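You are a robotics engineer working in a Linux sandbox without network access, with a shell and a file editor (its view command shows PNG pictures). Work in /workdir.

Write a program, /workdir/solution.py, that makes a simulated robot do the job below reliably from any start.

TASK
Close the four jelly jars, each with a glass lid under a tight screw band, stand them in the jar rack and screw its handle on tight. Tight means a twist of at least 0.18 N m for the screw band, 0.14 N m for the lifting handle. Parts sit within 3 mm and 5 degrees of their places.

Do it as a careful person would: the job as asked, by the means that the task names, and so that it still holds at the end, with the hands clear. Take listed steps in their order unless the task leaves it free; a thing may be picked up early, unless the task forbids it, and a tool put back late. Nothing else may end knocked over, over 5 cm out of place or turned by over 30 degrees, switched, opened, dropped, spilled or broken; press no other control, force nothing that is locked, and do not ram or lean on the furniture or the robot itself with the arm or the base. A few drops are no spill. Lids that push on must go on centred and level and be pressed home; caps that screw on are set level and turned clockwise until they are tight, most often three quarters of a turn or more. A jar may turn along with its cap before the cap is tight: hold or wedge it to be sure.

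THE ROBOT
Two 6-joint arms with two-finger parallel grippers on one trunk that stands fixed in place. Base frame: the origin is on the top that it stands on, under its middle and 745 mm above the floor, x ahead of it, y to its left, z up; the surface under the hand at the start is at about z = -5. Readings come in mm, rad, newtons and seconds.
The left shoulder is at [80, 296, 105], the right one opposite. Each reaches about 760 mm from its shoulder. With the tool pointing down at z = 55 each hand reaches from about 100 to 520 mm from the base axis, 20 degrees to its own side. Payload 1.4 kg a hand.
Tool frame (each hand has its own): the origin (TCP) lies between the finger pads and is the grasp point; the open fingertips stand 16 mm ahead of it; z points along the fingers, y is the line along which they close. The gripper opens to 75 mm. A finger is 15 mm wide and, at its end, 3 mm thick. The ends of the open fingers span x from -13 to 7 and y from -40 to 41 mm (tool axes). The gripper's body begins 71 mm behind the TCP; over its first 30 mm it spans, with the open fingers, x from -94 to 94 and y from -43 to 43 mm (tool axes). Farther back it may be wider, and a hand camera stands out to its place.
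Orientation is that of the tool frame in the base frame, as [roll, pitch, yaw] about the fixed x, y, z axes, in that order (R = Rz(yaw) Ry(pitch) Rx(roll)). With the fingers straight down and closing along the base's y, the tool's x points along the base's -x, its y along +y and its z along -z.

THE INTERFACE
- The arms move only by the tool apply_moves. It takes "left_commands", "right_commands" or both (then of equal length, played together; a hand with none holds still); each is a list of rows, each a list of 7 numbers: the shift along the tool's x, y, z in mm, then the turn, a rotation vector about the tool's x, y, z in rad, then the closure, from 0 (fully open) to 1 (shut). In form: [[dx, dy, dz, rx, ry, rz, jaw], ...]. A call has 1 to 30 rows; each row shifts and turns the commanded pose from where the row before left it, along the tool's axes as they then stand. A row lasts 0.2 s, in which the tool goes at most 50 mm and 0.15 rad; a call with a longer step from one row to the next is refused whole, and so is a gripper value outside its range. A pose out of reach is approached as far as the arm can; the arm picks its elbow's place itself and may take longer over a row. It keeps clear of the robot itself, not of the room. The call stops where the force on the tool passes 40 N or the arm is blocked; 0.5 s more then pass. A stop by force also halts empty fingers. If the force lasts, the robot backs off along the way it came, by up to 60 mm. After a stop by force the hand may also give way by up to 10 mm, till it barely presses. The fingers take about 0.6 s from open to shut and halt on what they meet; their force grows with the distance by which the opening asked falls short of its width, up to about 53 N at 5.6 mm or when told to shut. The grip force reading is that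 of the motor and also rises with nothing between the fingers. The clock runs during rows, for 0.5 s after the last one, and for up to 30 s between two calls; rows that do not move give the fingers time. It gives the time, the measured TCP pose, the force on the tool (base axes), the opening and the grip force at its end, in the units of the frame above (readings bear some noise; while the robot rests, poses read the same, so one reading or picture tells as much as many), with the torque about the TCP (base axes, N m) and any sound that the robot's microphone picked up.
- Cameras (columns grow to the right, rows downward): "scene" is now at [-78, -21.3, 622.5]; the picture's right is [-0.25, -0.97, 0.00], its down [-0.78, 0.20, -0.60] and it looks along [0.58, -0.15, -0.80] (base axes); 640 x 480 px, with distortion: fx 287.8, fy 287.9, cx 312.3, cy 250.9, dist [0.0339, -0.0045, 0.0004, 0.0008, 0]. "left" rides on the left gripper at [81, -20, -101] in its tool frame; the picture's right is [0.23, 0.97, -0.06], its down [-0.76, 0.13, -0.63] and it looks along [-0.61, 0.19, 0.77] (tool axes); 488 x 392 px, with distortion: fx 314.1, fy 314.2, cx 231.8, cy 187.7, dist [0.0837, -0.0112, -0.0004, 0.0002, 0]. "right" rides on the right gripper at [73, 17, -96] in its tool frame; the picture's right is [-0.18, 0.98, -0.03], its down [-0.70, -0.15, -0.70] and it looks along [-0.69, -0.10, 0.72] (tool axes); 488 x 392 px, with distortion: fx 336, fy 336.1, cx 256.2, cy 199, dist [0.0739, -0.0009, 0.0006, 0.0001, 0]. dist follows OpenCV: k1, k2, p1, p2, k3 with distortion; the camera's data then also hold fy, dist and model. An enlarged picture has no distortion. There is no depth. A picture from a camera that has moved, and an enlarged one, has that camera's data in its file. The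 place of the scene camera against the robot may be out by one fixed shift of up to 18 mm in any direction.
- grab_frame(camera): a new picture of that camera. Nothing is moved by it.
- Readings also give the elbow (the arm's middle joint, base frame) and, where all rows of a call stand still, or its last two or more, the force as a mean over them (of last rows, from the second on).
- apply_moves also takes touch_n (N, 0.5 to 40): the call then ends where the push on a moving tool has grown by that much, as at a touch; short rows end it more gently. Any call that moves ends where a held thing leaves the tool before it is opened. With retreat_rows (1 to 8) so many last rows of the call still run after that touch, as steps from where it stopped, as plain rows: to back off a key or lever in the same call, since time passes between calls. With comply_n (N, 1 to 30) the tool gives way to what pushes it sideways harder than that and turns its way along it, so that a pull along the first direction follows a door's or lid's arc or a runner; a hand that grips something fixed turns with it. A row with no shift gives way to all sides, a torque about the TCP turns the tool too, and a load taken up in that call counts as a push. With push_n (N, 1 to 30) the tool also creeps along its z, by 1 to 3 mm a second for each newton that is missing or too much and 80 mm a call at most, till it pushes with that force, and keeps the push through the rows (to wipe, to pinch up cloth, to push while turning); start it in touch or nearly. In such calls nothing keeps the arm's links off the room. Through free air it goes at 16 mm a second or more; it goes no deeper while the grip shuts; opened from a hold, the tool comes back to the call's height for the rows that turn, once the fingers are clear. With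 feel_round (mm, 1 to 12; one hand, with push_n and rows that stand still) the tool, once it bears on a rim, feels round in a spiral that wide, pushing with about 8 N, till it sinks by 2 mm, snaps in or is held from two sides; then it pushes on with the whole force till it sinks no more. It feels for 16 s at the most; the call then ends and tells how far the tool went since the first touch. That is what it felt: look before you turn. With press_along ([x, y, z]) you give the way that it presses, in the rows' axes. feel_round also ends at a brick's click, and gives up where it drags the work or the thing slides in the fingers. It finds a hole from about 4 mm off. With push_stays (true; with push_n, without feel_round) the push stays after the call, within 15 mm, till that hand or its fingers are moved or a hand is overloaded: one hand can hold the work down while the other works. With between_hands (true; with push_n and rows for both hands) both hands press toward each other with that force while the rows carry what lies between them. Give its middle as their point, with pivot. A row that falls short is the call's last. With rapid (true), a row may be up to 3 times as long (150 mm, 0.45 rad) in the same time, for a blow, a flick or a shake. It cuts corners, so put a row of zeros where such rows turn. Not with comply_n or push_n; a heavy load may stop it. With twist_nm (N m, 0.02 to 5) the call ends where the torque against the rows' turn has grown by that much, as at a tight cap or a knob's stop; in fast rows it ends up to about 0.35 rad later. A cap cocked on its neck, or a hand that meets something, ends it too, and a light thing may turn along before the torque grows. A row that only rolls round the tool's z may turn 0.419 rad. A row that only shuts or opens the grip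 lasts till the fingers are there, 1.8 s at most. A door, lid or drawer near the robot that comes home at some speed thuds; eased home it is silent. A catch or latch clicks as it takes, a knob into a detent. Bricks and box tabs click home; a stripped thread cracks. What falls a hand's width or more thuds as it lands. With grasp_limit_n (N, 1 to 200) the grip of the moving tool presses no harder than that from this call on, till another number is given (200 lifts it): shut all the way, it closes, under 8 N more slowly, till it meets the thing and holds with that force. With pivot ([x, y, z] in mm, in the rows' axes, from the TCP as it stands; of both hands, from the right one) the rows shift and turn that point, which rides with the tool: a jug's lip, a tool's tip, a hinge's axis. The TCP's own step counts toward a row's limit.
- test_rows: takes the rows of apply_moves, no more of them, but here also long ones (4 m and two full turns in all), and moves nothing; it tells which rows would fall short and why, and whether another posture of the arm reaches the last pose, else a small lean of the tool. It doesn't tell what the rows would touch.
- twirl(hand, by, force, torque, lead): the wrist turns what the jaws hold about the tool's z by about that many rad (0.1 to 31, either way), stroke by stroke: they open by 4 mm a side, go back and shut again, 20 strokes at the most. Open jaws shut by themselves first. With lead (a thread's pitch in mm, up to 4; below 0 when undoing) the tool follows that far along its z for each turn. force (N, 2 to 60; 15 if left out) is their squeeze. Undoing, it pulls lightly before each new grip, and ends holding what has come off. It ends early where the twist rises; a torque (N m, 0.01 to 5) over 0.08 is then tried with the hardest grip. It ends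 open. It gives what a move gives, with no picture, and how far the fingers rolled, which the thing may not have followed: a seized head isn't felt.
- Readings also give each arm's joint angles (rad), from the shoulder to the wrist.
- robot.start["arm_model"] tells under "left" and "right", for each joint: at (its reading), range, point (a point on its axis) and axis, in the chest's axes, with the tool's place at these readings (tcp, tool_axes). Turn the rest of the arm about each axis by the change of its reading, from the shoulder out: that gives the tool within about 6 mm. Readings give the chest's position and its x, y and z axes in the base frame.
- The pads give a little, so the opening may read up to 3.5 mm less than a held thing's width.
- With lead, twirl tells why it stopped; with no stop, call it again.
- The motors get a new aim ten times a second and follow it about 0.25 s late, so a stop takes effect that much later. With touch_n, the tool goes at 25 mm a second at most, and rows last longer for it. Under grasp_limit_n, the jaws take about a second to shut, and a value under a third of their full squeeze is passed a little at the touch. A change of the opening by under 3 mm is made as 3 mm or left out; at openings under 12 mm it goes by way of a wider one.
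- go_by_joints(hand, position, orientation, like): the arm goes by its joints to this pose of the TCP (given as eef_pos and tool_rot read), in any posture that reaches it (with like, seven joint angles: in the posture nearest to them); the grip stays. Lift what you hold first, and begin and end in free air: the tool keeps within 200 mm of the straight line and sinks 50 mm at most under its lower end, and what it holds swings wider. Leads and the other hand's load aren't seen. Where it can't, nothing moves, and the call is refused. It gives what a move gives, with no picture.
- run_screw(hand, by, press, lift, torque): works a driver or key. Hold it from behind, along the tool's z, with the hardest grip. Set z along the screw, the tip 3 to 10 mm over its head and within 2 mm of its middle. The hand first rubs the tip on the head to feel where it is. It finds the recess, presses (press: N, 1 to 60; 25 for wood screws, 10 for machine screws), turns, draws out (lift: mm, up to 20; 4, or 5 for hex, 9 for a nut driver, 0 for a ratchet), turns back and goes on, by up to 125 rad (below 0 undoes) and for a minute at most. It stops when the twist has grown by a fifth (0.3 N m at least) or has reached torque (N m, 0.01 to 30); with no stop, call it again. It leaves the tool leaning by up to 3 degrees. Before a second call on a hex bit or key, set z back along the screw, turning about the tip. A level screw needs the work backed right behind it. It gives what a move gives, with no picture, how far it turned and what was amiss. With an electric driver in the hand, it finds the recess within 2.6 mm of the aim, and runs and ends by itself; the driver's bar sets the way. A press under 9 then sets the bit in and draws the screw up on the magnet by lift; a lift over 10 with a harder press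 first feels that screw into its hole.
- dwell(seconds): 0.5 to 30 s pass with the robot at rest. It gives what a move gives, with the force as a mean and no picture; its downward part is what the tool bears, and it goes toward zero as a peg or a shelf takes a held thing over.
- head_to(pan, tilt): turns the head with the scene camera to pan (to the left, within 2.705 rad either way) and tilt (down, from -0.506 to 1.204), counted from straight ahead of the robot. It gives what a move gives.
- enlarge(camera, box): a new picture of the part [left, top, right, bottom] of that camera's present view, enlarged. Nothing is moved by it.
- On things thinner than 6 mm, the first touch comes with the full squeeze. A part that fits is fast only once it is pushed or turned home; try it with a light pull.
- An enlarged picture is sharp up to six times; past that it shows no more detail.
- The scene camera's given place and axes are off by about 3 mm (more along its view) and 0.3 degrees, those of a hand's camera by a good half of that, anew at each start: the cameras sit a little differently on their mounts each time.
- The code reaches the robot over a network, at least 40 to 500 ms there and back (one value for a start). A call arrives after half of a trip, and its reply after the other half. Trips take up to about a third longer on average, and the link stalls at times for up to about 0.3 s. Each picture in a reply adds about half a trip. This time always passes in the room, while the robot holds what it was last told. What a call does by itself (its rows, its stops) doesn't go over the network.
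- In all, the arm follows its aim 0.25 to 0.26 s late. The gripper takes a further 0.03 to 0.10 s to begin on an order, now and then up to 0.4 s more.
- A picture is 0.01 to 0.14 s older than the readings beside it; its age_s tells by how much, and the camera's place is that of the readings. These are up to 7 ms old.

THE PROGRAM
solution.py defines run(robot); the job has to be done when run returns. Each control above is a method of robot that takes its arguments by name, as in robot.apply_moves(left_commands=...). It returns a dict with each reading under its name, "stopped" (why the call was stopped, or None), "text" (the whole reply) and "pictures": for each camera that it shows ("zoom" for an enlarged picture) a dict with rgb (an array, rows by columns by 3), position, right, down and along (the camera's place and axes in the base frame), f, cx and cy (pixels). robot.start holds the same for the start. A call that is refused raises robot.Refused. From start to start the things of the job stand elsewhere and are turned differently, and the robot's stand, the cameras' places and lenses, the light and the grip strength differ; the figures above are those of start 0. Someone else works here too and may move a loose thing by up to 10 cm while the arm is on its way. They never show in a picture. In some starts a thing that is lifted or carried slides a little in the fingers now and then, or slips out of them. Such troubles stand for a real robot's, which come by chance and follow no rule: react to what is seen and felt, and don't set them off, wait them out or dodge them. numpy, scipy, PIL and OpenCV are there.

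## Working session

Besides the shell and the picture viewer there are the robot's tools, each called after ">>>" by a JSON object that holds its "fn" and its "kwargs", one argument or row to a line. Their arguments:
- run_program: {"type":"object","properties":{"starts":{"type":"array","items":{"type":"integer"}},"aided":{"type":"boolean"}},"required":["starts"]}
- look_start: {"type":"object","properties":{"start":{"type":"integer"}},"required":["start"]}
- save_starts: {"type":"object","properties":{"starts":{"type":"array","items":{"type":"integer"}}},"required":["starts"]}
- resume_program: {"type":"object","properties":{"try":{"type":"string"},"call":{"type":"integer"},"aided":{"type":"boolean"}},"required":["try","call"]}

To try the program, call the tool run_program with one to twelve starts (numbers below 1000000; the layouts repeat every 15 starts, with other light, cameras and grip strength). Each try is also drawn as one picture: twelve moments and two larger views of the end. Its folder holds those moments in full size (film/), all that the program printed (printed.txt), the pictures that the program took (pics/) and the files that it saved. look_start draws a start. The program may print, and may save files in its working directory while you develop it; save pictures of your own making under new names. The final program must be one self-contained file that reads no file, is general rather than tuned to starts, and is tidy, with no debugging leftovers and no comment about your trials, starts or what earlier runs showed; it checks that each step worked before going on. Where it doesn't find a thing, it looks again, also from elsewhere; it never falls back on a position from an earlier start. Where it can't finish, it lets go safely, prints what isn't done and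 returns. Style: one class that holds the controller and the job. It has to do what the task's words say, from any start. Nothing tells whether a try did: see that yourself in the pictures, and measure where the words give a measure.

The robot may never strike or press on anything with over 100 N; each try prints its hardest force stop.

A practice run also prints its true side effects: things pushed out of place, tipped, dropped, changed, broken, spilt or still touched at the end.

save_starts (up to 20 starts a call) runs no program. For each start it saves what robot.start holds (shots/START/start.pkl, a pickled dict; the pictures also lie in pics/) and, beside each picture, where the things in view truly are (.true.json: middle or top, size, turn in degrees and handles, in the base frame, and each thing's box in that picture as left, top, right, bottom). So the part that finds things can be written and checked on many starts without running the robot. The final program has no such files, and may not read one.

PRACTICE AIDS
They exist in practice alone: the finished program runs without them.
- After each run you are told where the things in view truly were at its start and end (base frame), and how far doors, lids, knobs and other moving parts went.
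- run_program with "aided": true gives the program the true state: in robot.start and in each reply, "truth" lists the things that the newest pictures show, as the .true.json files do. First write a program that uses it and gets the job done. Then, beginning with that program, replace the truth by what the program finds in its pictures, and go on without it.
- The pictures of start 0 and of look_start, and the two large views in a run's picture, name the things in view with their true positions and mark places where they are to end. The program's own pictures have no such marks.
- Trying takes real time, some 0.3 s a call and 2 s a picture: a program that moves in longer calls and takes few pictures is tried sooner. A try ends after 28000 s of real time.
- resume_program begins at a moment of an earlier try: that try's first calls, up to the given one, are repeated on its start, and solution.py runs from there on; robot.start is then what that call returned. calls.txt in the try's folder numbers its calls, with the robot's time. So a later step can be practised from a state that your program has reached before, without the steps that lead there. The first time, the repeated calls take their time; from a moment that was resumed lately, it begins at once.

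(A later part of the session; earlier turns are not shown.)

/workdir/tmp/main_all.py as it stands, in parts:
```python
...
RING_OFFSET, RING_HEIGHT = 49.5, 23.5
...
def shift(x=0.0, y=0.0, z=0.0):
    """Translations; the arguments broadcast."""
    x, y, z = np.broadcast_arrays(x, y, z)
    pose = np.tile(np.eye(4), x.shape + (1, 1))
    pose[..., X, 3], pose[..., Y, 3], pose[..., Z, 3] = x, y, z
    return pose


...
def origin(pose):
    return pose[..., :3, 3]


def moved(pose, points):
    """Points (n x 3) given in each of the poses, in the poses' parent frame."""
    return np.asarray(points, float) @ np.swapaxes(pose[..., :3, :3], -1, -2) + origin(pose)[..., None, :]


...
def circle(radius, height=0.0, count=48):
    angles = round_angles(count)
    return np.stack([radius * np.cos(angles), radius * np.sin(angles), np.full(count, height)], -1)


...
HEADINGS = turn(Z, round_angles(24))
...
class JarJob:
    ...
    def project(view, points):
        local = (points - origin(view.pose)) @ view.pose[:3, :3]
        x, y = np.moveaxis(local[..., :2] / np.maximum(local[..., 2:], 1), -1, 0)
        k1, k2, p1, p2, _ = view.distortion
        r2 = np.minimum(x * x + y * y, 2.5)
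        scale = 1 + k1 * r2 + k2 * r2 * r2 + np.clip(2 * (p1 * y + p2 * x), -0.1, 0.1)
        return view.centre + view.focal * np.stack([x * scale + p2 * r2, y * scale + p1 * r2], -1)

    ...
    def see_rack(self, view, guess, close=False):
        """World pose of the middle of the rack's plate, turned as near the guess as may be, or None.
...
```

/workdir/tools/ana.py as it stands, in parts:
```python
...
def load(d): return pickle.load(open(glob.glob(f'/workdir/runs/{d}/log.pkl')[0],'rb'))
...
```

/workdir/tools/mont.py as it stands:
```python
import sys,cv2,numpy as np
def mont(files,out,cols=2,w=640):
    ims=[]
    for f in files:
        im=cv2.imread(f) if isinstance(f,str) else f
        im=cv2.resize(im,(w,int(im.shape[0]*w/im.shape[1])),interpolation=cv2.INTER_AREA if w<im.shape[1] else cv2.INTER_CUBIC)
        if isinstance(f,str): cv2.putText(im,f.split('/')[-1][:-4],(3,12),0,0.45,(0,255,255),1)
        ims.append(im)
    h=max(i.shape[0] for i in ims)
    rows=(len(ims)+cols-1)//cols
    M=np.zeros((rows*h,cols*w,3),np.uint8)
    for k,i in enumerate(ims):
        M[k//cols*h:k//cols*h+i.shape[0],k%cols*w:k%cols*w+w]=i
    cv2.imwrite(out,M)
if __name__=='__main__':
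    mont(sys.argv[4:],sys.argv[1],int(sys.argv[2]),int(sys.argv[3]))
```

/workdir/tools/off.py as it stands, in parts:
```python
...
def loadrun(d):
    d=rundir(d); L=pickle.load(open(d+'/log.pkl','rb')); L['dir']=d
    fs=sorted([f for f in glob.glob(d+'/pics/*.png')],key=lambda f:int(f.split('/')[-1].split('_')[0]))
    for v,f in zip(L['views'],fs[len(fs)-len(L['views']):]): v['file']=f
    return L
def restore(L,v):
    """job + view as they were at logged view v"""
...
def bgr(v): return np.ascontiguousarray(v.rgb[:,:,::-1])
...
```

```bash
cd /workdir && cat dev/60_job.py dev/debug.py dev/x_run.py dev/final_run.py tools/build.sh
```

```text
    # ---------------------------------------------------------------- screwing

    def rolled(self, arm, poses, roll):
        """Poses turned about the tool's z axis till the last joint stands at that angle, counted clockwise."""
        for _ in range(3):
            poses = poses @ turn(Z, roll - arm.side * (self.angles(arm, poses)[..., 5] - arm.offsets[5]))
        return poses

    def stroke(self, arm, axis, angle, pitch, step, **options):
        """Swing the tool clockwise about the z axis of a frame, down a thread of that pitch, by a step a row.
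        Returns whether a rising twist ended it."""
        start = inv(axis) @ self.tool(arm, arm.command)
        angles = np.linspace(0, angle, int(abs(angle) / step) + 2)[1:]
        joints = self.angles(arm, axis @ shift(z=-pitch * angles / (2 * np.pi)) @ turn(Z, -angles) @ start)
        return self.play(arm, joints, **options)

    def tighten(self, arm, axis, angle, pitch, twist):
        """A stroke that ends at a twist; returns whether it did and a slow second try meets that twist again."""
        return (self.stroke(arm, axis, angle, pitch, 0.065, twist_nm=twist)
                and self.stroke(arm, axis, 12 * DEG, 0.0, 0.02, twist_nm=twist))

    def roll_to(self, arm, roll):
        """Axis and angle of the stroke about the axis of what is held that brings the last joint to that angle."""
        tool = self.tool(arm, arm.command)
        now = arm.side * (self.joints(arm, arm.command)[5] - arm.offsets[5])
        extra = rotation_vector(inv(tool @ turn(Z, roll - now)) @ self.rolled(arm, tool, roll))[Z]
        return tool @ arm.load_pose, roll - now + extra

    def plan_meeting(self, arm, jar):
        """A pose of a jar in the air at which one hand can turn its band, and the other hand's pose on its body."""
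        holder, grip, count = self.other(arm), self.grips(jar, by_band=True), 20000
        places = self.random.uniform((120, -260, 25), (500, 260, 170), (count, 3))
        swing, tilt, side, slant = self.random.uniform((-0.9, 0.2, -0.9, 1.5), (0.9, 0.8, 0.9, 1.8), (count, 4)).T
        heading = np.arctan2(*(places - self.base(arm)).T[1::-1]) + swing
        poses = shift_to(places) @ turn(Z, heading) @ turn(Y, -tilt)
        turns = self.rolled(arm, (poses @ grip)[:, None], np.linspace(-ROLL, ROLL, 5))
        holds = poses @ shift(z=HOLD_HEIGHT) @ turn(Z, np.pi + side) @ turn(Y, -slant) @ DOWN
        holds = holds[:, None] @ shift(z=[0, -65])
        costs = places[:, Z] / 30 + 4 * tilt + apart(places, origin(jar.pose)) / 100
        costs[np.isnan(np.hstack([self.solve(arm, turns), self.solve(holder, holds)])).any((1, 2))] = np.inf
        order = np.argsort(costs)[:np.isfinite(costs).sum()]
        for batch in np.split(order, range(200, len(order), 200)):
            totals = self.strain(holder, holds[batch], costs[batch], ignore=[jar], grazing=False)
            totals = self.strain(arm, turns[batch], totals, ignore=[jar], load=(jar, inv(grip)), grazing=False)
            for index in batch[np.argsort(totals)[:(totals < costs[batch] + 8).sum()]]:
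                gaps = self.clearance(arm, self.angles(arm, turns[index]), ignore=[jar],
                                      others_joints=self.angles(holder, holds[index, 0]))
                if gaps.min() > 14:
                    return poses[index], holds[index, 0]
        raise RuntimeError("there is no room for both hands on a jar")

    # ---------------------------------------------------------------- the job

    def screw_costs(self, arm, jar, poses):
        """How awkward it is for a hand to turn a band on a jar that stands at each of these poses."""
        grips = shift_to(origin(poses) * (1, 1, 0))[:, None] @ shift(z=[83] * 5 + [127]) @ DOWN
        return self.strain(arm, self.rolled(arm, grips, ROLL * np.array([-1, -0.5, 0, 0.5, 1, -1])), ignore=[jar])

    def close_jar(self, jar):
        """The next step in closing a jar, with the arm to which the least has to be brought."""
        wanted = COVERS[jar.stage:]
        astray = {arm.name: self.screw_costs(arm, jar, jar.pose[None])[0] > 6 for arm in self.arms}

        def errands(arm):
            far = [min(apart(origin(part.pose), self.base(arm)) for part in self.known(kind)) > 490 for kind in wanted]
            return sum(far) + 1.1 * astray[arm.name] + apart(origin(jar.pose), self.base(arm)) / 9000

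        arm = min(self.arms, key=errands)
        if astray[arm.name]:
            spots, costs = self.free_spots(jar, arm)
            self.relocate([jar], CARRY_TILTS, spots, costs + 3 * self.screw_costs(arm, jar, spots))
        elif wanted:
            self.cover(arm, jar, wanted[0])
        else:
            self.screw_band(arm, jar)

    def cover(self, receiver, jar, kind):
        """Put a lid or a band on a jar, or else bring one nearer."""
        height, rim, _ = SEATS[kind]
        goals = shift(*origin(jar.pose)[:2], height) @ HEADINGS
        plan = self.plan_carry(self.known(kind), np.arange(-10, 26, 5) * DEG, goals, rim=rim, onto=jar)
        if not plan:
            self.bring(self.known(kind), receiver)
            return
        arm, part = plan.arm, plan.thing
        self.pick(plan)
        self.locate(arm, jar, shift(z=rim + LIFT) @ plan.goal @ inv(arm.load_pose))
        self.check_load(arm)
        self.seat(arm, shift(*(origin(jar.pose @ shift(z=height)) - origin(plan.goal))[:2]) @ plan.goal)
        self.things = [thing for thing in self.things if thing is not part]
        self.set_stage(jar, jar.stage + 1)
        self.let_go(arm, part)
        self.locate(arm, jar, self.tool(arm))

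    def screw_band(self, arm, jar):
        """Start a band's thread on the table, then lift the jar by it and tighten it against the other hand."""
        holder, grip = self.other(arm), self.grips(jar, by_band=True)
        meeting, hold = self.plan_meeting(arm, jar)
        self.take_hold(arm, jar, inv(jar.pose) @ self.rolled(arm, jar.pose @ grip, -ROLL))
        if jar.stage == BANDED:
            arm.load_pose = inv(grip)
            self.straight(arm, shift(z=-1.5) @ self.tool(arm, arm.command))
            self.stroke(arm, *self.roll_to(arm, ROLL), BAND_PITCH, 0.14)
            self.set_stage(jar, THREADED)
            jar.pose = self.tool(arm) @ inv(self.grips(jar))
        self.lift(arm, jar)
        self.travel(arm, self.rolled(arm, meeting @ grip, -ROLL))
        self.check_load(arm)
        hold = shift_to(origin(self.tool(arm) @ arm.load_pose @ shift(z=HOLD_HEIGHT)) - origin(hold)) @ hold
        self.travel(holder, hold @ shift(z=-65))
        try:
            self.settle(holder, hold, 1.2)
            self.turn_band(arm, holder, jar)
        finally:
            self.set_fingers(holder, FULL_OPENING)
            self.accept_pose(holder)
            self.straight(holder, self.tool(holder) @ shift(z=-65))
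        self.park(holder)
        self.put_aside(arm, self.nearest_arm(self.rack))

    def turn_band(self, arm, holder, jar):
        """Turn a band till it is tight.  The holder lets the jar go back with the band between the strokes."""
        for _ in range(5):
            self.set_fingers(holder, 0)
            if holder.width < 10:
                band = self.new_thing("band")
                band.pose, band.lost, jar.lost = jar.pose, False, True
                arm.load, arm.load_pose = band, arm.load_pose @ shift(z=jar.height - band.height)
                self.things.append(band)
                self.set_stage(jar, LIDDED)
                raise RuntimeError("a band's thread hasn't caught")
            if self.tighten(arm, *self.roll_to(arm, ROLL), BAND_PITCH, BAND_TWIST):
                self.set_stage(jar, TIGHT)
                arm.load_pose = arm.load_pose @ shift(z=JAR_HEIGHTS[THREADED] - jar.height)
                return
            self.set_fingers(holder, FULL_OPENING)
            self.stroke(arm, *self.roll_to(arm, -ROLL), BAND_PITCH, 0.14)
        raise RuntimeError("a band doesn't get tight")

    def sight_rack(self, arm, near):
        """Go to a pose near the given one and measure from there how the rack differs from its noted pose.
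        Where the hand sees too little of the plate, the head has to confirm that it hasn't moved."""
        self.travel(arm, self.vantage(arm, near, moved(self.rack, rims((40, 0), (PLATE_RADIUS, 0))[::3])))
        seen = self.see_rack(self.look(arm, origin(self.rack), PLATE_RADIUS), self.rack, close=True)
        if seen is None and self.take_stock(self.look()):
            seen = self.rack
        if seen is None or apart(origin(seen), origin(self.rack)) > 15:
            raise RuntimeError("the rack isn't where it should be")
        return seen @ inv(self.rack)

    def rack_jar(self, jars):
        """Stand one of the closed jars in the farthest empty ring, or else bring one nearer."""
        racked = [origin(jar.pose) for jar in self.known("jar") if jar.stage == RACKED]
        rings = origin(self.rack @ HEADINGS[::6] @ shift(RING_OFFSET, RING_OFFSET))
        ring = max((ring for ring in rings if all(apart(ring, place) > 30 for place in racked)),
                   key=lambda ring: apart(ring, self.base(self.nearest_arm(self.rack))))
        plan = self.plan_carry(jars, np.arange(-10, 36, 5) * DEG, shift_to(ring) @ HEADINGS, rim=RING_HEIGHT)
        if not plan:
            self.bring(jars, self.nearest_arm(self.rack))
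            return
        arm, jar = plan.arm, plan.thing
        self.pick(plan)
        above = shift(z=RING_HEIGHT + LIFT) @ plan.goal @ inv(arm.load_pose)
        correction = self.sight_rack(arm, above)
        self.check_load(arm)
        self.seat(arm, correction @ plan.goal)
        jar.stage = RACKED
        self.let_go(arm, jar)

    def mount_handle(self, handle):
        """Put the standing handle on the rack's stud, or else bring it nearer."""
        height, rim, _ = SEATS["handle"]
        plan = self.plan_carry([handle], np.arange(-10, 36, 5) * DEG, levelled(self.rack, height) @ HEADINGS, rim=rim)
        if not plan:
            self.bring([handle], self.nearest_arm(self.rack))
            return
        arm = plan.arm
        self.pick(plan)
        above = shift(z=rim + LIFT) @ plan.goal @ inv(arm.load_pose)
        correction = self.sight_rack(arm, above)
        self.check_load(arm)
        self.seat(arm, correction @ plan.goal)
        handle.stage = THREADED
        self.let_go(arm, handle)

    def plan_stroke(self, handle):
        """Arm, grip and angle for as long a stroke on the mounted handle as comes easily."""
        grips = (HEADINGS[::6, None] @ self.grips(handle, np.arange(-50, 51, 5) * DEG)).reshape(-1, 4, 4)
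        sweeps = np.array([200, 160, 130, 110, 90, 70, 50, 30, 15]) * DEG
        strokes = (handle.pose @ turn(Z, np.linspace(0, -sweeps, 6).T))[:, None] @ grips[:, None]
        stages = np.concatenate([strokes, self.backed(handle, strokes[:, :, ::5])], 2)
        costs = 20 / sweeps[:, None] + 8 * (1 + grips[:, Z, Z])
        costs = np.array([self.strain(arm, stages, costs, ignore=[handle], width=FULL_OPENING) for arm in self.arms])
        if np.isinf(costs.min()):
            raise RuntimeError("no hand can turn the handle")
        arm, sweep, grip = np.unravel_index(np.argmin(costs), costs.shape)
        return self.arms[arm], grips[grip], sweeps[sweep]

    def screw_handle(self, handle):
        """Give the mounted handle one stroke, which ends early once it is tight."""
        arm, grip, sweep = self.plan_stroke(handle)
        self.take_hold(arm, handle, grip)
        if self.tighten(arm, handle.pose, sweep, HANDLE_PITCH, HANDLE_TWIST):
            handle.stage = TIGHT
        handle.pose = handle.pose @ turn(Z, rotation_vector(inv(handle.pose) @ self.tool(arm) @ inv(grip))[Z])
        self.let_go(arm, handle)

    def next_step(self):
        if self.rack is None:
            self.survey()
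        for arm in self.arms:
            if not arm.calibrated:
                self.calibrate(arm)
        if not self.take_stock(self.turn_head(0.0)):
            self.recover()
        self.search()
        jars = [jar for jar in self.known("jar") if jar.stage != RACKED]
        handle = self.known("handle")[0]
        unclosed = [jar for jar in jars if jar.stage < TIGHT]
        lying = [thing for thing in jars + [handle] * (not unclosed) if not self.upright(thing)]
        if lying:
            self.focus = lying[0]
            self.stand_up(self.focus, self.nearest_arm(self.rack))
        elif unclosed:
            self.focus = min(unclosed, key=lambda jar: (jar.failures // 3, -jar.stage, abs(jar.pose[Y, 3])))
            self.close_jar(self.focus)
        elif jars:
            self.rack_jar(jars)
        elif handle.stage == OPEN:
            self.mount_handle(handle)
        else:
            self.screw_handle(handle)

    def clear_hands(self):
        """Set down whatever a hand still holds and fold the arms away."""
        for arm in sorted(self.arms, key=lambda arm: bool(arm.load)):
            if arm.load and not self.holds(arm, arm.load):
                arm.load.lost, arm.load = True, None
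            if arm.load:
                raised = shift(z=RING_HEIGHT) @ self.tool(arm)
                if np.isfinite(self.solve(arm, raised)).all():
                    self.straight(arm, raised, 0.25)
                self.put_aside(arm, arm)
            self.set_fingers(arm, FULL_OPENING)
            self.park(arm)

    def recover(self):
        """Clear the hands and see anew where everything is."""
        self.clear_hands()
        self.follow_rack()
        for pan in HEAD_PANS:
            self.take_stock(self.turn_head(pan))

    def attempt(self, action):
        """Returns whether an action went through."""
        try:
            action()
        except (RuntimeError, self.robot.Refused) as trouble:
            self.note(trouble)
            self.focus.failures += 1
            return False
        return True

    def put_down_here(self):
        """As a last resort, lower what a hand holds till it bears on whatever is under it, and let go."""
        for arm in self.arms:
            if arm.load:
                for _ in range(5):
                    self.press(arm, 40)
                self.let_go(arm, arm.load)

    def undone(self):
        """What is still to do, in words."""
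        stages = [thing.stage for thing in self.things if thing.kind == "jar"]
        handle = next(thing for thing in self.things if thing.kind == "handle")
        counts = {"jar(s) not closed tight": sum(stage < TIGHT for stage in stages),
                  "jar(s) not in the rack": sum(stage < RACKED for stage in stages),
                  "handle not screwed on tight": int(handle.stage < TIGHT)}
        return ", ".join(f"{count} {words}" for words, count in counts.items() if count)

    def work(self):
        """Do the job step by step, recovering from those that fail, and leave the hands empty and clear."""
        setbacks = 0
        for _ in range(MOST_STEPS):
            if not self.undone() or setbacks > MOST_SETBACKS:
                break
            ready = not setbacks or self.rack is None or self.attempt(self.recover)
            setbacks = 0 if ready and self.attempt(self.next_step) else setbacks + 1
        if self.rack is not None and not self.attempt(self.clear_hands):
            self.attempt(self.put_down_here)
            self.attempt(self.clear_hands)
        print(f"Not done: {self.undone()}." if self.undone() else "Four jars closed and racked, handle tight.")

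    def note(self, trouble):
        print("Setback:", trouble)



import pickle, time, traceback, copy, sys
np.set_printoptions(precision=1, suppress=True, linewidth=220)
class Spy:
    def __init__(s, robot):
        s.r = robot; s.start = robot.start; s.Refused = robot.Refused; s.n = 0; s.t = robot.start.get('t', 0); s.truth = robot.start.get('truth', [])
        s.out = open('log.txt', 'w'); s.t0 = time.time(); s.most = 6
    def say(s, *a):
        print(f'[{s.n} {s.t:.0f}]', *a, file=s.out, flush=True)
    def __getattr__(s, name):
        def f(**k):
            r = getattr(s.r, name)(**k); s.n += 1; s.t = r.get('t', s.t)
            if r.get('pictures'): s.truth = r.get('truth', [])
            x = [l for l in r['text'].split('\n') if any(w in l.lower() for w in ('sound', 'stopp', 'short', 'reach', 'thud', 'crack', 'click', 'left the', 'heard'))]
            if x: s.say('!!', x)
            return r
        return f
class Debug(JarJob):
    def __init__(s, robot, resume=None):
        s.spy = Spy(robot); s.say = s.spy.say; s.views = []; s.moves = []; s.marks = {}
        if resume: s.robot = s.spy; s.reading = robot.start; s.random = np.random.default_rng(0); s.spy.n = resume[1]; s.resume(*resume)
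        else: super().__init__(s.spy)
    def where(s):
        return '/'.join(f.name for f in traceback.extract_stack()[:-2] if hasattr(JarJob, f.name) and f.name not in ('look', 'send', 'play', 'follow', 'attempt', 'work'))
    def look(s, arm=None, point=None, radius=None):
        v = super().look(arm, point, radius)
        d = {k: x for k, x in vars(v).items() if k not in ('rgb', 'arm', 'visible')}
        s.views.append(copy.deepcopy(dict(d, n=s.spy.n, name=arm.name if arm else 'scene', where=s.where(), point=point, truth=s.spy.truth,
                        state=s.state())))
        return v
    def state(s):
        d = {k: v for k, v in vars(s).items() if k not in ('spy', 'say', 'views', 'moves', 'marks', 'robot', 'reading', 'lenses', 'random')}
        d['reading'] = {k: v for k, v in s.reading.items() if k not in ('pictures', 'text', 'truth', 'arm_model')}
        return d
    def send(s, arm, steps, **k):
        c = arm.command; r = super().send(arm, steps, **k); R = s.reading; h = arm.name
        s.moves.append(dict(n=s.spy.n, t=R['t'], h=h, cmd=c, got=s.read_pose(h), qc=s.joints(arm, c), q=s.joints(arm), F=R[h + '_contact_force'], T=R[h + '_wrist_torque'], w=arm.width, where=s.where(), rows=len(steps)))
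        return r
    def fit_arm(s, arm, sg):
        m = super().fit_arm(arm, sg)
        if len(sg) > 6: s.say('cal', arm.name, arm.offsets / DEG, s.base(arm) - origin(arm.given_foot), rotation_vector(arm.foot) / DEG, origin(arm.mount) - origin(arm.given_mount), m)
        return m
    def take_stock(s, view):
        a = [t.lost for t in s.things]; r = super().take_stock(view)
        ch = [f"{t.kind}{s.middle(t)}{'LOST' * t.lost}" for t, l in zip(s.things, a) if t.lost != l]
        if ch or not r: s.say('stock', r, *ch)
        return r
    def note(s, e):
        print(f'[{s.spy.n}]', str(e)[:60]); s.say('SETBACK', e, [f.name for f in traceback.extract_tb(e.__traceback__)][1:]); s.spy.setbacks = vars(s.spy).get('setbacks', 0) + 1
        if s.spy.setbacks > s.spy.most: raise KeyError('enough')
    def follow_rack(s):
        b = origin(s.rack); r = super().follow_rack()
        if r: s.say('RACK MOVED', b, origin(s.rack))
        return r
    def gaze_at_rack(s, g):
        r = super().gaze_at_rack(g); s.say(' gaze', None if r is None else (origin(r), rotation_vector(r) / DEG)); return r
    def sight_rack(s, arm, near):
        try: c = super().sight_rack(arm, near)
        except RuntimeError as e:
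            if 'rack isn' not in str(e) or not vars(s.spy).get('lenient'): raise
            s.say(' sight FAILED'); return shift()
        p = s.rack @ shift(z=127); s.say(' sight', origin(c @ s.rack) - origin(s.rack), 'stud', origin(c @ p) - origin(p), rotation_vector(c) / DEG); return c
    def let_go(s, arm, thing):
        super().let_go(arm, thing)
        if thing.stage == RACKED: s.measure(arm, thing, thing.pose)
    def near(s, p, r=45):
        return ' '.join(f"{t['name'].split()[-1]}{[int(x) for x in t['centre']]}y{t['yaw']:.0f}t{t['tilt']}" for t in s.spy.truth if apart(t['centre'], p) < r)
    def fit(s, view, edges, guess, spreads, reach, visible):
        p, sc = super().fit(view, edges, guess, spreads, reach, visible); d = inv(guess) @ p; w = s.where().split('/')
        if sc <= max([f['score'] for f in s.views[-1].get('fits', [])], default=-1) + .03: return p, sc
        s.views[-1].setdefault('fits', []).append(dict(edges=[(b.astype(np.float16), m) for b, m in edges], guess=guess, spreads=spreads, reach=reach, visible=np.packbits(visible > 0), pose=p, score=sc))
        s.say(' fit', (['-'] + [x for x in w if x not in ('fit', 'measure', 'see_load', 'check_load')])[-1], origin(p), 'd', origin(d), rotation_vector(d) / DEG, f'{sc:.2f}', s.near(origin(p)))
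        return p, sc
    def plan_carry(s, *a, **k):
        t = time.process_time(); p = super().plan_carry(*a, **k)
        s.say('plan', s.where().replace('next_step/', '').replace('/plan_carry', ''), p and (p.arm.name, p.thing.kind, origin(p.thing.pose).round(), origin(p.goal).round(), 'tilt', round(np.arccos(-p.grip[Z, Z]) / DEG), 'cost', round(float(p.cost), 1)), f'{time.process_time() - t:.1f}s')
        return p
    def ft(s, arm): return f"F{np.array(s.reading[arm.name + '_contact_force'])} T{s.reading[arm.name + '_wrist_torque']} w{arm.width}"
    def press(s, arm, *a, **k):
        b = s.tool(arm) @ arm.load_pose; p = super().press(arm, *a, **k); s.say(' press', k, origin(b), '->', origin(p), s.ft(arm), s.reading['stopped']); return p
    def grasp(s, arm, *a, **k):
        try: super().grasp(arm, *a, **k)
        finally: s.say(' grasp', arm.name, s.ft(arm))
    def stroke(s, arm, axis, angle, *a, **k):
        b = inv(axis) @ s.tool(arm); r = super().stroke(arm, axis, angle, *a, **k); went = angle / 2 - rotation_vector(turn(Z, angle / 2) @ inv(axis) @ s.tool(arm) @ inv(b))[Z]
        if angle > 0: s.say(' stroke', round(angle / DEG), round(went / DEG), r, origin(s.tool(arm)), s.ft(arm), 'Tax %.2f' % (axis[:3, 2] @ s.reading[arm.name + '_wrist_torque']))
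        return r
    def next_step(s):
        s.say('STEP'); s.marks[s.spy.n] = copy.deepcopy(s.state()); return super().next_step()
    def resume(s, path, n):
        L = pickle.load(open(path, 'rb')); st = L['marks'].get(n) or [v for v in L['views'] if v['n'] == n][0]['state']; st.pop('reading'); vars(s).update(st)
        s.lenses = {k: SimpleNamespace(**x, rgb=np.zeros((*x['size'][::-1], 3), np.uint8)) for k, x in L['lenses'].items()}
    def save(s):
        pickle.dump(dict(views=s.views, moves=s.moves, marks=s.marks, state=s.state(), lenses={k: {a: b for a, b in vars(v).items() if a not in ('rgb', 'arm', 'visible')} for k, v in s.lenses.items()}), open('log.pkl', 'wb'))
def probe(j):
    h=j.known('handle')[0]; j.turn_head(np.arctan2(h.pose[Y,3],h.pose[X,3]+80)/2)
    for t in j.known(): j.measure(None,t,t.pose)
    arm,grip,_=j.plan_stroke(h); j.take_hold(arm,h,grip); out=[]
    def yaws(): j.look(arm); return [t['yaw'] for t in j.spy.truth if t['name'] in('lifting handle','jar rack')]
    a=yaws()
    for k in range(9):
        JarJob.stroke(j,arm,h.pose,DEG*(k>0),0,1); j.send(arm,np.zeros((2,6))); out.append(round(float(j.reading[arm.name+'_wrist_torque'][2]),2))
        if abs(out[-1]-out[0])>.25: break
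    j.say('PROBE',a,yaws(),out); j.let_go(arm,h); j.park(arm)
def run(robot):
    j=Debug(robot); j.spy.most=9
    try:
        j.work()
        if not j.undone(): probe(j)
    except Exception as e: print('ERR',e); j.say(traceback.format_exc())
    finally: j.save(); print([t.stage for t in j.things if t.kind in('jar','handle')], round(time.time()-j.spy.t0))

def run(robot):
    JarJob(robot).work()
#!/bin/bash
# build.sh [run file]  : practice build with logging;  build.sh final : the real thing
cd /workdir
if [ "$1" = final ]; then cat dev/[0-9]*.py dev/final_run.py > solution.py; else cat dev/[0-9]*.py dev/debug.py dev/${1:-x_run}.py > solution.py; fi
python -m py_compile solution.py
```

```bash
cd /workdir && tools/build.sh x_run && cat tools/mock.py tools/mockall.sh tools/lg.sh tools/seats.py && cat tools/off.py tools/fits.py
```

```text
"""kinematic dry run of the whole job over the saved layouts (no physics, no pictures)"""
from fence import *
LAY=pickle.load(open('/workdir/tmp/layouts.pkl','rb'))
RUN={0:30,1:31,2:32,3:33,4:34,5:35,6:51,14:44,7:37,8:38,9:39,10:40,11:41,12:42,13:43}
class Mock(JarJob):
    def __init__(s,k):
        st=pickle.load(open(f'/workdir/shots/{k}/start.pkl','rb')); super().__init__(SimpleNamespace(start=st,Refused=KeyError)); s.rows=0; s.calls=0; s.log=[]; s.hi=[]
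        o=setup(f'01[456]_start{RUN[k]}')[1]; [setattr(s,a,getattr(o,a)) for a in ('rack','clutter','on_table','searchable')]
        s.things=[]
        for x in LAY[k]:
            if kindof(x) in COUNTS:
                t=s.new_thing(kindof(x)); P=turn(Z,(x['yaw']+90)*DEG)@RESTS[t.kind][0]; t.pose=shift(*(x['centre']-origin(P@shift(z=t.height/2)))[:2])@P; t.lost=False; s.things.append(t)
        r=np.random.default_rng(k+100*int(os.environ.get('SEED',0))); s.random=r
        for t in s.known(): s.clutter=s.clutter[apart(s.clutter,s.middle(t))>75]
        for a in s.arms: a.calibrated=True; a.offsets=r.normal(0,1,6)*np.array([.4,.4,.4,2.5,1.5,3])*DEG; a.command=s.links(a,PARKED-a.offsets)[-1]
    def read_pose(s,name): return [a for a in s.arms if a.name==name][0].command if hasattr(s,'arms') else super().read_pose(name)
    def send(s,arm,steps,**k):
        steps=np.array(steps); assert norm(steps[:,:3],axis=1).max()<=50 and norm(steps[:,3:],axis=1).max()<=.15,'long row'
        s.rows+=len(steps); s.calls+=1
        return 'twist_nm' in k and s.random.random()<.5
    def set_fingers(s,arm,opening,force=200): arm.opening=arm.width=opening; s.calls+=1; s.rows+=5
    def grasp(s,arm,thing,*a,**k): arm.opening=0; arm.width=WIDTHS[thing.kind][0] if thing.kind!='handle' or not s.upright(thing) else 16
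    def measure(s,arm,thing,guess,reach=12): return guess,1
    def see_load(s,*a): return True
    def see_rack(s,v,g,close=0): return g
    def take_stock(s,v): return True
    def turn_head(s,p): pass
    def look(s,arm=None,*a): return s.place_camera(s.lenses[arm.name if arm else 'scene'],arm)
    def fit(s,view,edges,guess,*a): return guess,1
    def seat(s,arm,goal,rim): s.goal=goal; super().seat(arm,goal,rim)
    def set_down(s,arm,goal): s.goal=goal; super().set_down(arm,goal)
    def press(s,arm,*a,**k): s.straight(arm,s.goal@inv(arm.load_pose)); return s.goal
    def follow(s,arm,legs,speed):
        if arm.load and arm.load.kind=='jar': P=s.links(arm,np.concatenate(legs))[-1]@arm.load_pose; s.hi.append((P[:,Z,3].max(),np.arccos(min(P[:,Z,Z].min(),1))/DEG*(arm.load.stage<THREADED)))
        super().follow(arm,legs,speed)
    def plan_carry(s,*a,**k):
        p=super().plan_carry(*a,**k)
        if p: s.log.append(f"{p.arm.name[0].upper()}{p.thing.kind[0]}{'' if 'rim' in k else '>'}{np.arccos(-p.grip[Z,Z])/DEG:.0f}:{p.cost:.0f}")
        return p
    def plan_meeting(s,arm,jar):
        m,h=super().plan_meeting(arm,jar); s.log.append(f'M{origin(m).astype(int)}{np.arccos(m[Z,Z])/DEG:.0f}'); return m,h
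    def plan_stroke(s,h):
        a,g,w=super().plan_stroke(h); s.log.append(f'{a.name[0]}S{w/DEG:.0f}/{np.arccos(-g[Z,Z])/DEG:.0f}'); return a,g,w
if __name__=='__main__':
  import traceback
  for k in eval(sys.argv[1]):
    j=Mock(k); t=time.time()
    try:
        for i in range(55):
            if not j.undone(): break
            j.next_step()
    except RuntimeError as e: j.log.append(f"ERR {e} {[f.name for f in traceback.extract_tb(e.__traceback__)][1:]}")
    print(k,*j.log,f'| sim {j.rows*.2+j.calls*.9:.0f}s cpu {time.time()-t:.0f}s jar z/tilt',np.max(j.hi+[(0,0)],0).round(),flush=True)
cd /workdir/tools; export OMP_NUM_THREADS=1 OPENBLAS_NUM_THREADS=1; (python mock.py 'range(0,7)' > ../tmp/o1 2>&1 &  python mock.py "range(7,${1:-14})" > ../tmp/o2 2>&1; wait); tail -qn 20 ../tmp/o1 ../tmp/o2
#!/bin/bash
# lg.sh run first last [width] : compact log lines
awk -v a=$2 -v b=$3 '/^\[/{n=substr($1,2)+0; if(n>=a&&n<=b)print}' /workdir/runs/$1/log.txt | grep -v 'STEP\|torque grew\| gaze' | sed -E 's/^\[([0-9]+) [0-9]+\]/\1/; s/array//g; s/  */ /g; s/\[ /[/g'"; s/'//g; s/next_step, //g" | cut -c1-${4:-170}
"""seats.py runs... : lid/band seating stats"""
import sys,re,glob,numpy as np
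np.set_printoptions(precision=1,suppress=True)
num=lambda s:np.array([float(x) for x in re.findall(r'-?\d+\.?\d*',s)])
out={'lid':[],'band':[]}
for d in sum((sorted(glob.glob('/workdir/runs/'+a)) for a in sys.argv[1:]),[]):
    L=open(d+'/log.txt').read().split('\n')
    for i,l in enumerate(L):
        if 'fit cover' in l:
            loc=[x for x in L[:i] if 'fit locate' in x][-1]; J=num(re.search(r'locate \[(.*?)\]',loc)[1]); kind='band' if 'band[' in l else 'lid'
            J[2]-=41 if kind=='lid' else 45.5
            P=[];k=i+1
            while k<len(L) and 'fit' not in L[k]:
                if ' press' in L[k]: P.append([num(x) for x in re.findall(r'\[(.*?)\]',L[k])[1:3]])
                k+=1
            if not P: continue
            t=re.search(kind+r'\[.*?t(\d+)',L[k]); sc=re.search(r'\] (\d\.\d\d)',L[k])
            out[kind].append(f"{d[-2:]}:{l.split()[0][1:]} z{J[2]:.1f} hov{(P[0][0]-J)[:2]} end{P[0][1]-J} n{len(P)} t{t and t[1]} {sc[1]}")
for k,v in out.items():
    print(k)
    for a in v: print(re.sub(r' +',' ',a))
"""offline helpers: load the dev program as module M"""
import sys,glob,pickle,json,types,cv2,time,copy,os
import numpy as np
sys.path.insert(0,'/workdir/tools')
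from mont import mont
src=''.join(open(f).read() for f in sorted(glob.glob('/workdir/dev/[0-9]*.py')))
open('/workdir/tmp/main_all.py','w').write(src)
exec(compile(src,'/workdir/tmp/main_all.py','exec'))
np.set_printoptions(precision=2,suppress=True,linewidth=220)
if os.path.exists('/workdir/tmp/m.png'): os.remove('/workdir/tmp/m.png')
def fromshot(s):
    st=pickle.load(open(f'/workdir/shots/{s}/start.pkl','rb'))
    return JarJob(SimpleNamespace(start=st))
def rundir(d): return sorted(glob.glob(f'/workdir/runs/{d}'))[-1]
def loadrun(d):
    d=rundir(d); L=pickle.load(open(d+'/log.pkl','rb')); L['dir']=d
    fs=sorted([f for f in glob.glob(d+'/pics/*.png')],key=lambda f:int(f.split('/')[-1].split('_')[0]))
    for v,f in zip(L['views'],fs[len(fs)-len(L['views']):]): v['file']=f
    return L
def restore(L,v):
    """job + view as they were at logged view v"""
    j=JarJob.__new__(JarJob); vars(j).update(copy.deepcopy(v['state'])); j.random=np.random.default_rng(0)
    vars(j).setdefault('table_colours',{})
    for a in j.arms:
        if not hasattr(a,'foot'): a.given_foot=shift(60.,-300.*a.side,105.); a.foot=shift_to(a.base_shift)@a.given_foot
    for t in j.things: vars(t).setdefault('stage',0)
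    w=SimpleNamespace(**{k:v[k] for k in ('size','given','pose','focal','centre','distortion')})
    w.rgb=cv2.imread(v['file'])[:,:,::-1].copy()
    w.arm={a.name:a for a in j.arms}.get(v['name'])
    if not hasattr(j,'scene_lift'): j.scene_lift=j.scene_shift[2]
    j.lenses={k:SimpleNamespace(**x,rgb=np.zeros((*x['size'][::-1],3),np.uint8)) for k,x in L['lenses'].items()}
    w.visible=j.unhidden(w)
    return j,w
def bgr(v): return np.ascontiguousarray(v.rgb[:,:,::-1])
def dots(j,v,im,P,c=(0,255,255),r=1):
    for u in j.project(v,np.asarray(P,float).reshape(-1,3)): cv2.circle(im,tuple(int(round(a)) for a in np.clip(u,-999,9999)),r,c,-1)
def kindof(t): return t['name'].split()[-1]
"""fits.py run call[,call..] : draw the best logged fit of those pictures"""
from off import *
def drawfit(L,v,f=None,size=420):
    j,w=restore(L,v); f=f or max(v['fits'],key=lambda f:f['score']); im=bgr(w); vis=np.unpackbits(f['visible'])[:im.shape[0]*im.shape[1]].reshape(im.shape[:2]).astype(np.float32)
    im[vis==0]=im[vis==0]*.6+np.array((70,0,0)); E=[(b.astype(float),m) for b,m in f['edges']]
    try: dots(j,w,im,moved(f['pose'],j.outlines(w,vis,E,f['pose'])[0]),(0,255,255),2)
    except Exception as e: print(e)
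    im=cv2.resize(im,(size,int(size*.8)),interpolation=cv2.INTER_AREA); cv2.putText(im,f"{L['dir'][-9:]} {v['n']} {f['score']:.2f}",(3,14),0,.5,(255,0,255),1); return im
def sheet(ims,cols=3):
    while len(ims)%cols: ims.append(ims[0]*0)
    cv2.imwrite('/workdir/tmp/m.png',np.vstack([np.hstack(ims[i:i+cols]) for i in range(0,len(ims),cols)]))
if __name__=='__main__':
    ims=[]
    for a in sys.argv[1:]:
        d,ns=a.split(':'); L=loadrun(d)
        for v in L['views']:
            if str(v['n']) in ns.split(','): ims.append(drawfit(L,v) if 'fits' in v else cv2.resize(cv2.imread(v['file']),(420,336),interpolation=cv2.INTER_AREA))
    sheet(ims,min(3,len(ims)))
```

```bash
cd /workdir && ls runs/024_start45 && cat runs/024_start45/printed.txt | tail -5 && cd tools && for r in 024_start45 024_start48; do grep -h 'fit let_go\|sight\|PROBE' ../runs/$r/log.txt | cut -c1-220 | sed -E 's/  */ /g'; done; python - <<'E'
import pickle
L=pickle.load(open('/workdir/runs/024_start45/log.pkl','rb'))
for v in L['views'][-3:]:
    print(v['n'],v['name'],v['truth'][:3])
E
```

```text
calls.txt
film
film.png
log.pkl
log.txt
pics
printed.txt
solution.py
[781] a handle doesn't go down into its place
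[823] a handle doesn't go down into its place
Four jars closed and racked, handle tight.
ERR list index out of range
[5, 5, 5, 5, 4] 3112
[610 1182] sight [2.2 0.6 1.1] stud [2.2 0.6 1.1] [0. 0. 0.]
[620 1200] fit let_go [490.7 -4.8 52.4] d [-0.4 0.2 0.9] [ 0.1 -0.5 -0. ] 0.78 lid[492, -19, 84]y158t0 jar[492, -18, 42]y-131t0 band[492, -18, 84]y-97t0
[633 1222] SETBACK the rack isn't where it should be ['next_step', 'next_step', 'rack_jar', 'sight_rack', 'sight_rack']
[666 1274] SETBACK the rack isn't where it should be ['next_step', 'next_step', 'rack_jar', 'sight_rack', 'sight_rack']
[699 1325] sight [ 2.7 -0.6 0. ] stud [ 2.7 -0.6 0. ] [0. 0. 0.]
[709 1342] fit let_go [ 503.6 -104.5 52.3] d [-2. 2.3 0.4] [-0. -0.5 0. ] 0.86 jar[504, -117, 42]y88t0 lid[503, -117, 84]y-41t0 band[504, -117, 84]y-97t0
[723 1365] sight [ 1.5 -0. 0.6] stud [ 1.5 -0. 0.6] [0. 0. 0.]
[733 1382] fit let_go [390.8 -18.9 52.1] d [-1.7 -0. 0.9] [ 0.2 -0.2 -0. ] 0.81 lid[391, -31, 85]y41t0 jar[392, -32, 42]y-87t0 band[392, -32, 85]y116t0
[747 1401] sight [-0.8 0.3 -0.3] stud [-0.8 0.3 -0.3] [0. 0. 0.]
[757 1418] fit let_go [ 403.3 -119.3 52.5] d [ 0.5 -0.2 1.5] [ 0.3 -0.1 0. ] 0.81 jar[404, -130, 42]y72t0 lid[404, -129, 84]y165t0 band[404, -130, 84]y75t0
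[771 1440] sight [-0.1 2.5 0.4] stud [-0.1 2.5 0.4] [0. 0. 0.]
[813 1519] sight [0.2 3. 0.1] stud [0.2 3. 0.1] [0. 0. 0.]
[854 1596] sight [ 1. 3. -0.] stud [ 1. 3. -0.] [0. 0. 0.]
[645 1155] sight [ 0.2 -0.1 -0.1] stud [ 0.2 -0.1 -0.1] [0. 0. 0.]
[655 1171] fit let_go [310.4 -78. 53.1] d [ 0.6 -1.4 1.2] [ 0.4 0.4 -0. ] 0.76 jar[312, -72, 41]y-162t0 lid[312, -70, 84]y157t0 band[312, -72, 84]y89t0
[669 1195] sight [-1.3 -0.6 0.2] stud [-1.3 -0.6 0.2] [0. 0. 0.]
[679 1210] fit let_go [ 330.4 -176.7 52.9] d [-1.4 -0.5 1.2] [-0.1 -0.4 -0. ] 0.78 jar[332, -170, 41]y42t0 lid[331, -171, 84]y-39t0 band[332, -170, 84]y-151t0
[693 1232] sight [-0.5 -0.5 -0.7] stud [-0.5 -0.5 -0.7] [0. 0. 0.]
[703 1248] fit let_go [ 212.9 -100.3 51.9] d [-0.4 -0.1 0.6] [-0.4 -0.6 -0. ] 0.74 lid[213, -95, 84]y-34t0 jar[213, -94, 41]y-126t0 band[213, -94, 84]y-82t0
[717 1268] sight [-0.4 0.6 -0.5] stud [-0.4 0.6 -0.5] [0. 0. 0.]
[726 1284] fit let_go [ 233.8 -195.6 51.9] d [-1.4 -0.2 0.7] [ 0.1 -0.3 0. ] 0.78 jar[235, -189, 41]y-169t0 lid[235, -190, 84]y-139t0 band[235, -189, 84]y163t0
[741 1307] sight [ 1.3 -0.8 0.4] stud [ 1.3 -0.8 0.4] [0. 0. 0.]
1092 right [{'name': 'jar rack', 'centre': [447.0, -74.0, 61.0], 'size': [220.0, 220.0, 131.0], 'yaw': -172.0, 'tilt': 0, 'foot_top_z': [-5.0, 126.0]}, {'name': 'quince jelly jar', 'centre': [405.0, -130.0, 42.0], 'size': [56.0, 56.0, 82.0], 'yaw': 72.0, 'tilt': 0, 'foot_top_z': [1.0, 83.0]}, {'name': 'quince jelly jar', 'centre': [492.0, -18.0, 42.0], 'size': [56.0, 56.0, 82.0], 'yaw': -131.0, 'tilt': 0, 'foot_top_z': [1.0, 83.0]}]
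1107 scene [{'name': 'jar rack', 'centre': [448.0, -74.0, 61.0], 'size': [220.0, 220.0, 131.0], 'yaw': -172.0, 'tilt': 0, 'foot_top_z': [-5.0, 126.0]}, {'name': 'quince jelly jar', 'centre': [405.0, -130.0, 42.0], 'size': [56.0, 56.0, 82.0], 'yaw': 71.0, 'tilt': 0, 'foot_top_z': [1.0, 83.0]}, {'name': 'glass lid', 'centre': [493.0, -19.0, 84.0], 'size': [43.0, 43.0, 15.0], 'yaw': 158.0, 'tilt': 0, 'foot_top_z': [77.0, 92.0]}]
1108 scene [{'name': 'jar rack', 'centre': [448.0, -74.0, 61.0], 'size': [220.0, 220.0, 131.0], 'yaw': -172.0, 'tilt': 0, 'foot_top_z': [-5.0, 126.0]}, {'name': 'quince jelly jar', 'centre': [405.0, -130.0, 42.0], 'size': [56.0, 56.0, 82.0], 'yaw': 71.0, 'tilt': 0, 'foot_top_z': [1.0, 83.0]}, {'name': 'glass lid', 'centre': [493.0, -19.0, 84.0], 'size': [43.0, 43.0, 15.0], 'yaw': 158.0, 'tilt': 0, 'foot_top_z': [77.0, 92.0]}]
```

```bash
cd /workdir/tools && cat > t6.py <<'E'
from off import *
L=loadrun('024_start45'); ims=[]
vs=[v for v in L['views'] if v['where'].endswith('calibrate') and v['name']!='scene']
for v in vs[:14]:
    j,w=restore(L,v); seen=j.see_rack(w,j.rack)
    if seen is None: continue
    d=origin(w.pose)-origin(seen); sl=np.degrees(np.arccos(d[2]/norm(d))); print(v['n'],round(norm(d)),round(sl))
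    im=cv2.resize(bgr(w),None,fx=2,fy=2,interpolation=cv2.INTER_CUBIC)
    for R in seen@HEADINGS[::6]@shift(RING_OFFSET,RING_OFFSET,22):
        for u in j.project(w,moved(R,circle(32,count=24))): cv2.circle(im,tuple(int(round(2*a+.5)) for a in u),2,(0,0,255),-1)
    ims.append((norm(d)+3*sl,im))
ims.sort(key=lambda x:x[0]); cv2.imwrite('/workdir/tmp/m.png',np.hstack([i for _,i in ims[:2]]))
E
python t6.py
```

```text
32 306 13
35 291 11
37 248 45
39 291 43
42 284 53
44 274 35
46 276 46
52 309 4
55 264 5
57 249 34
59 257 29
62 276 40
64 244 45
66 267 46
```

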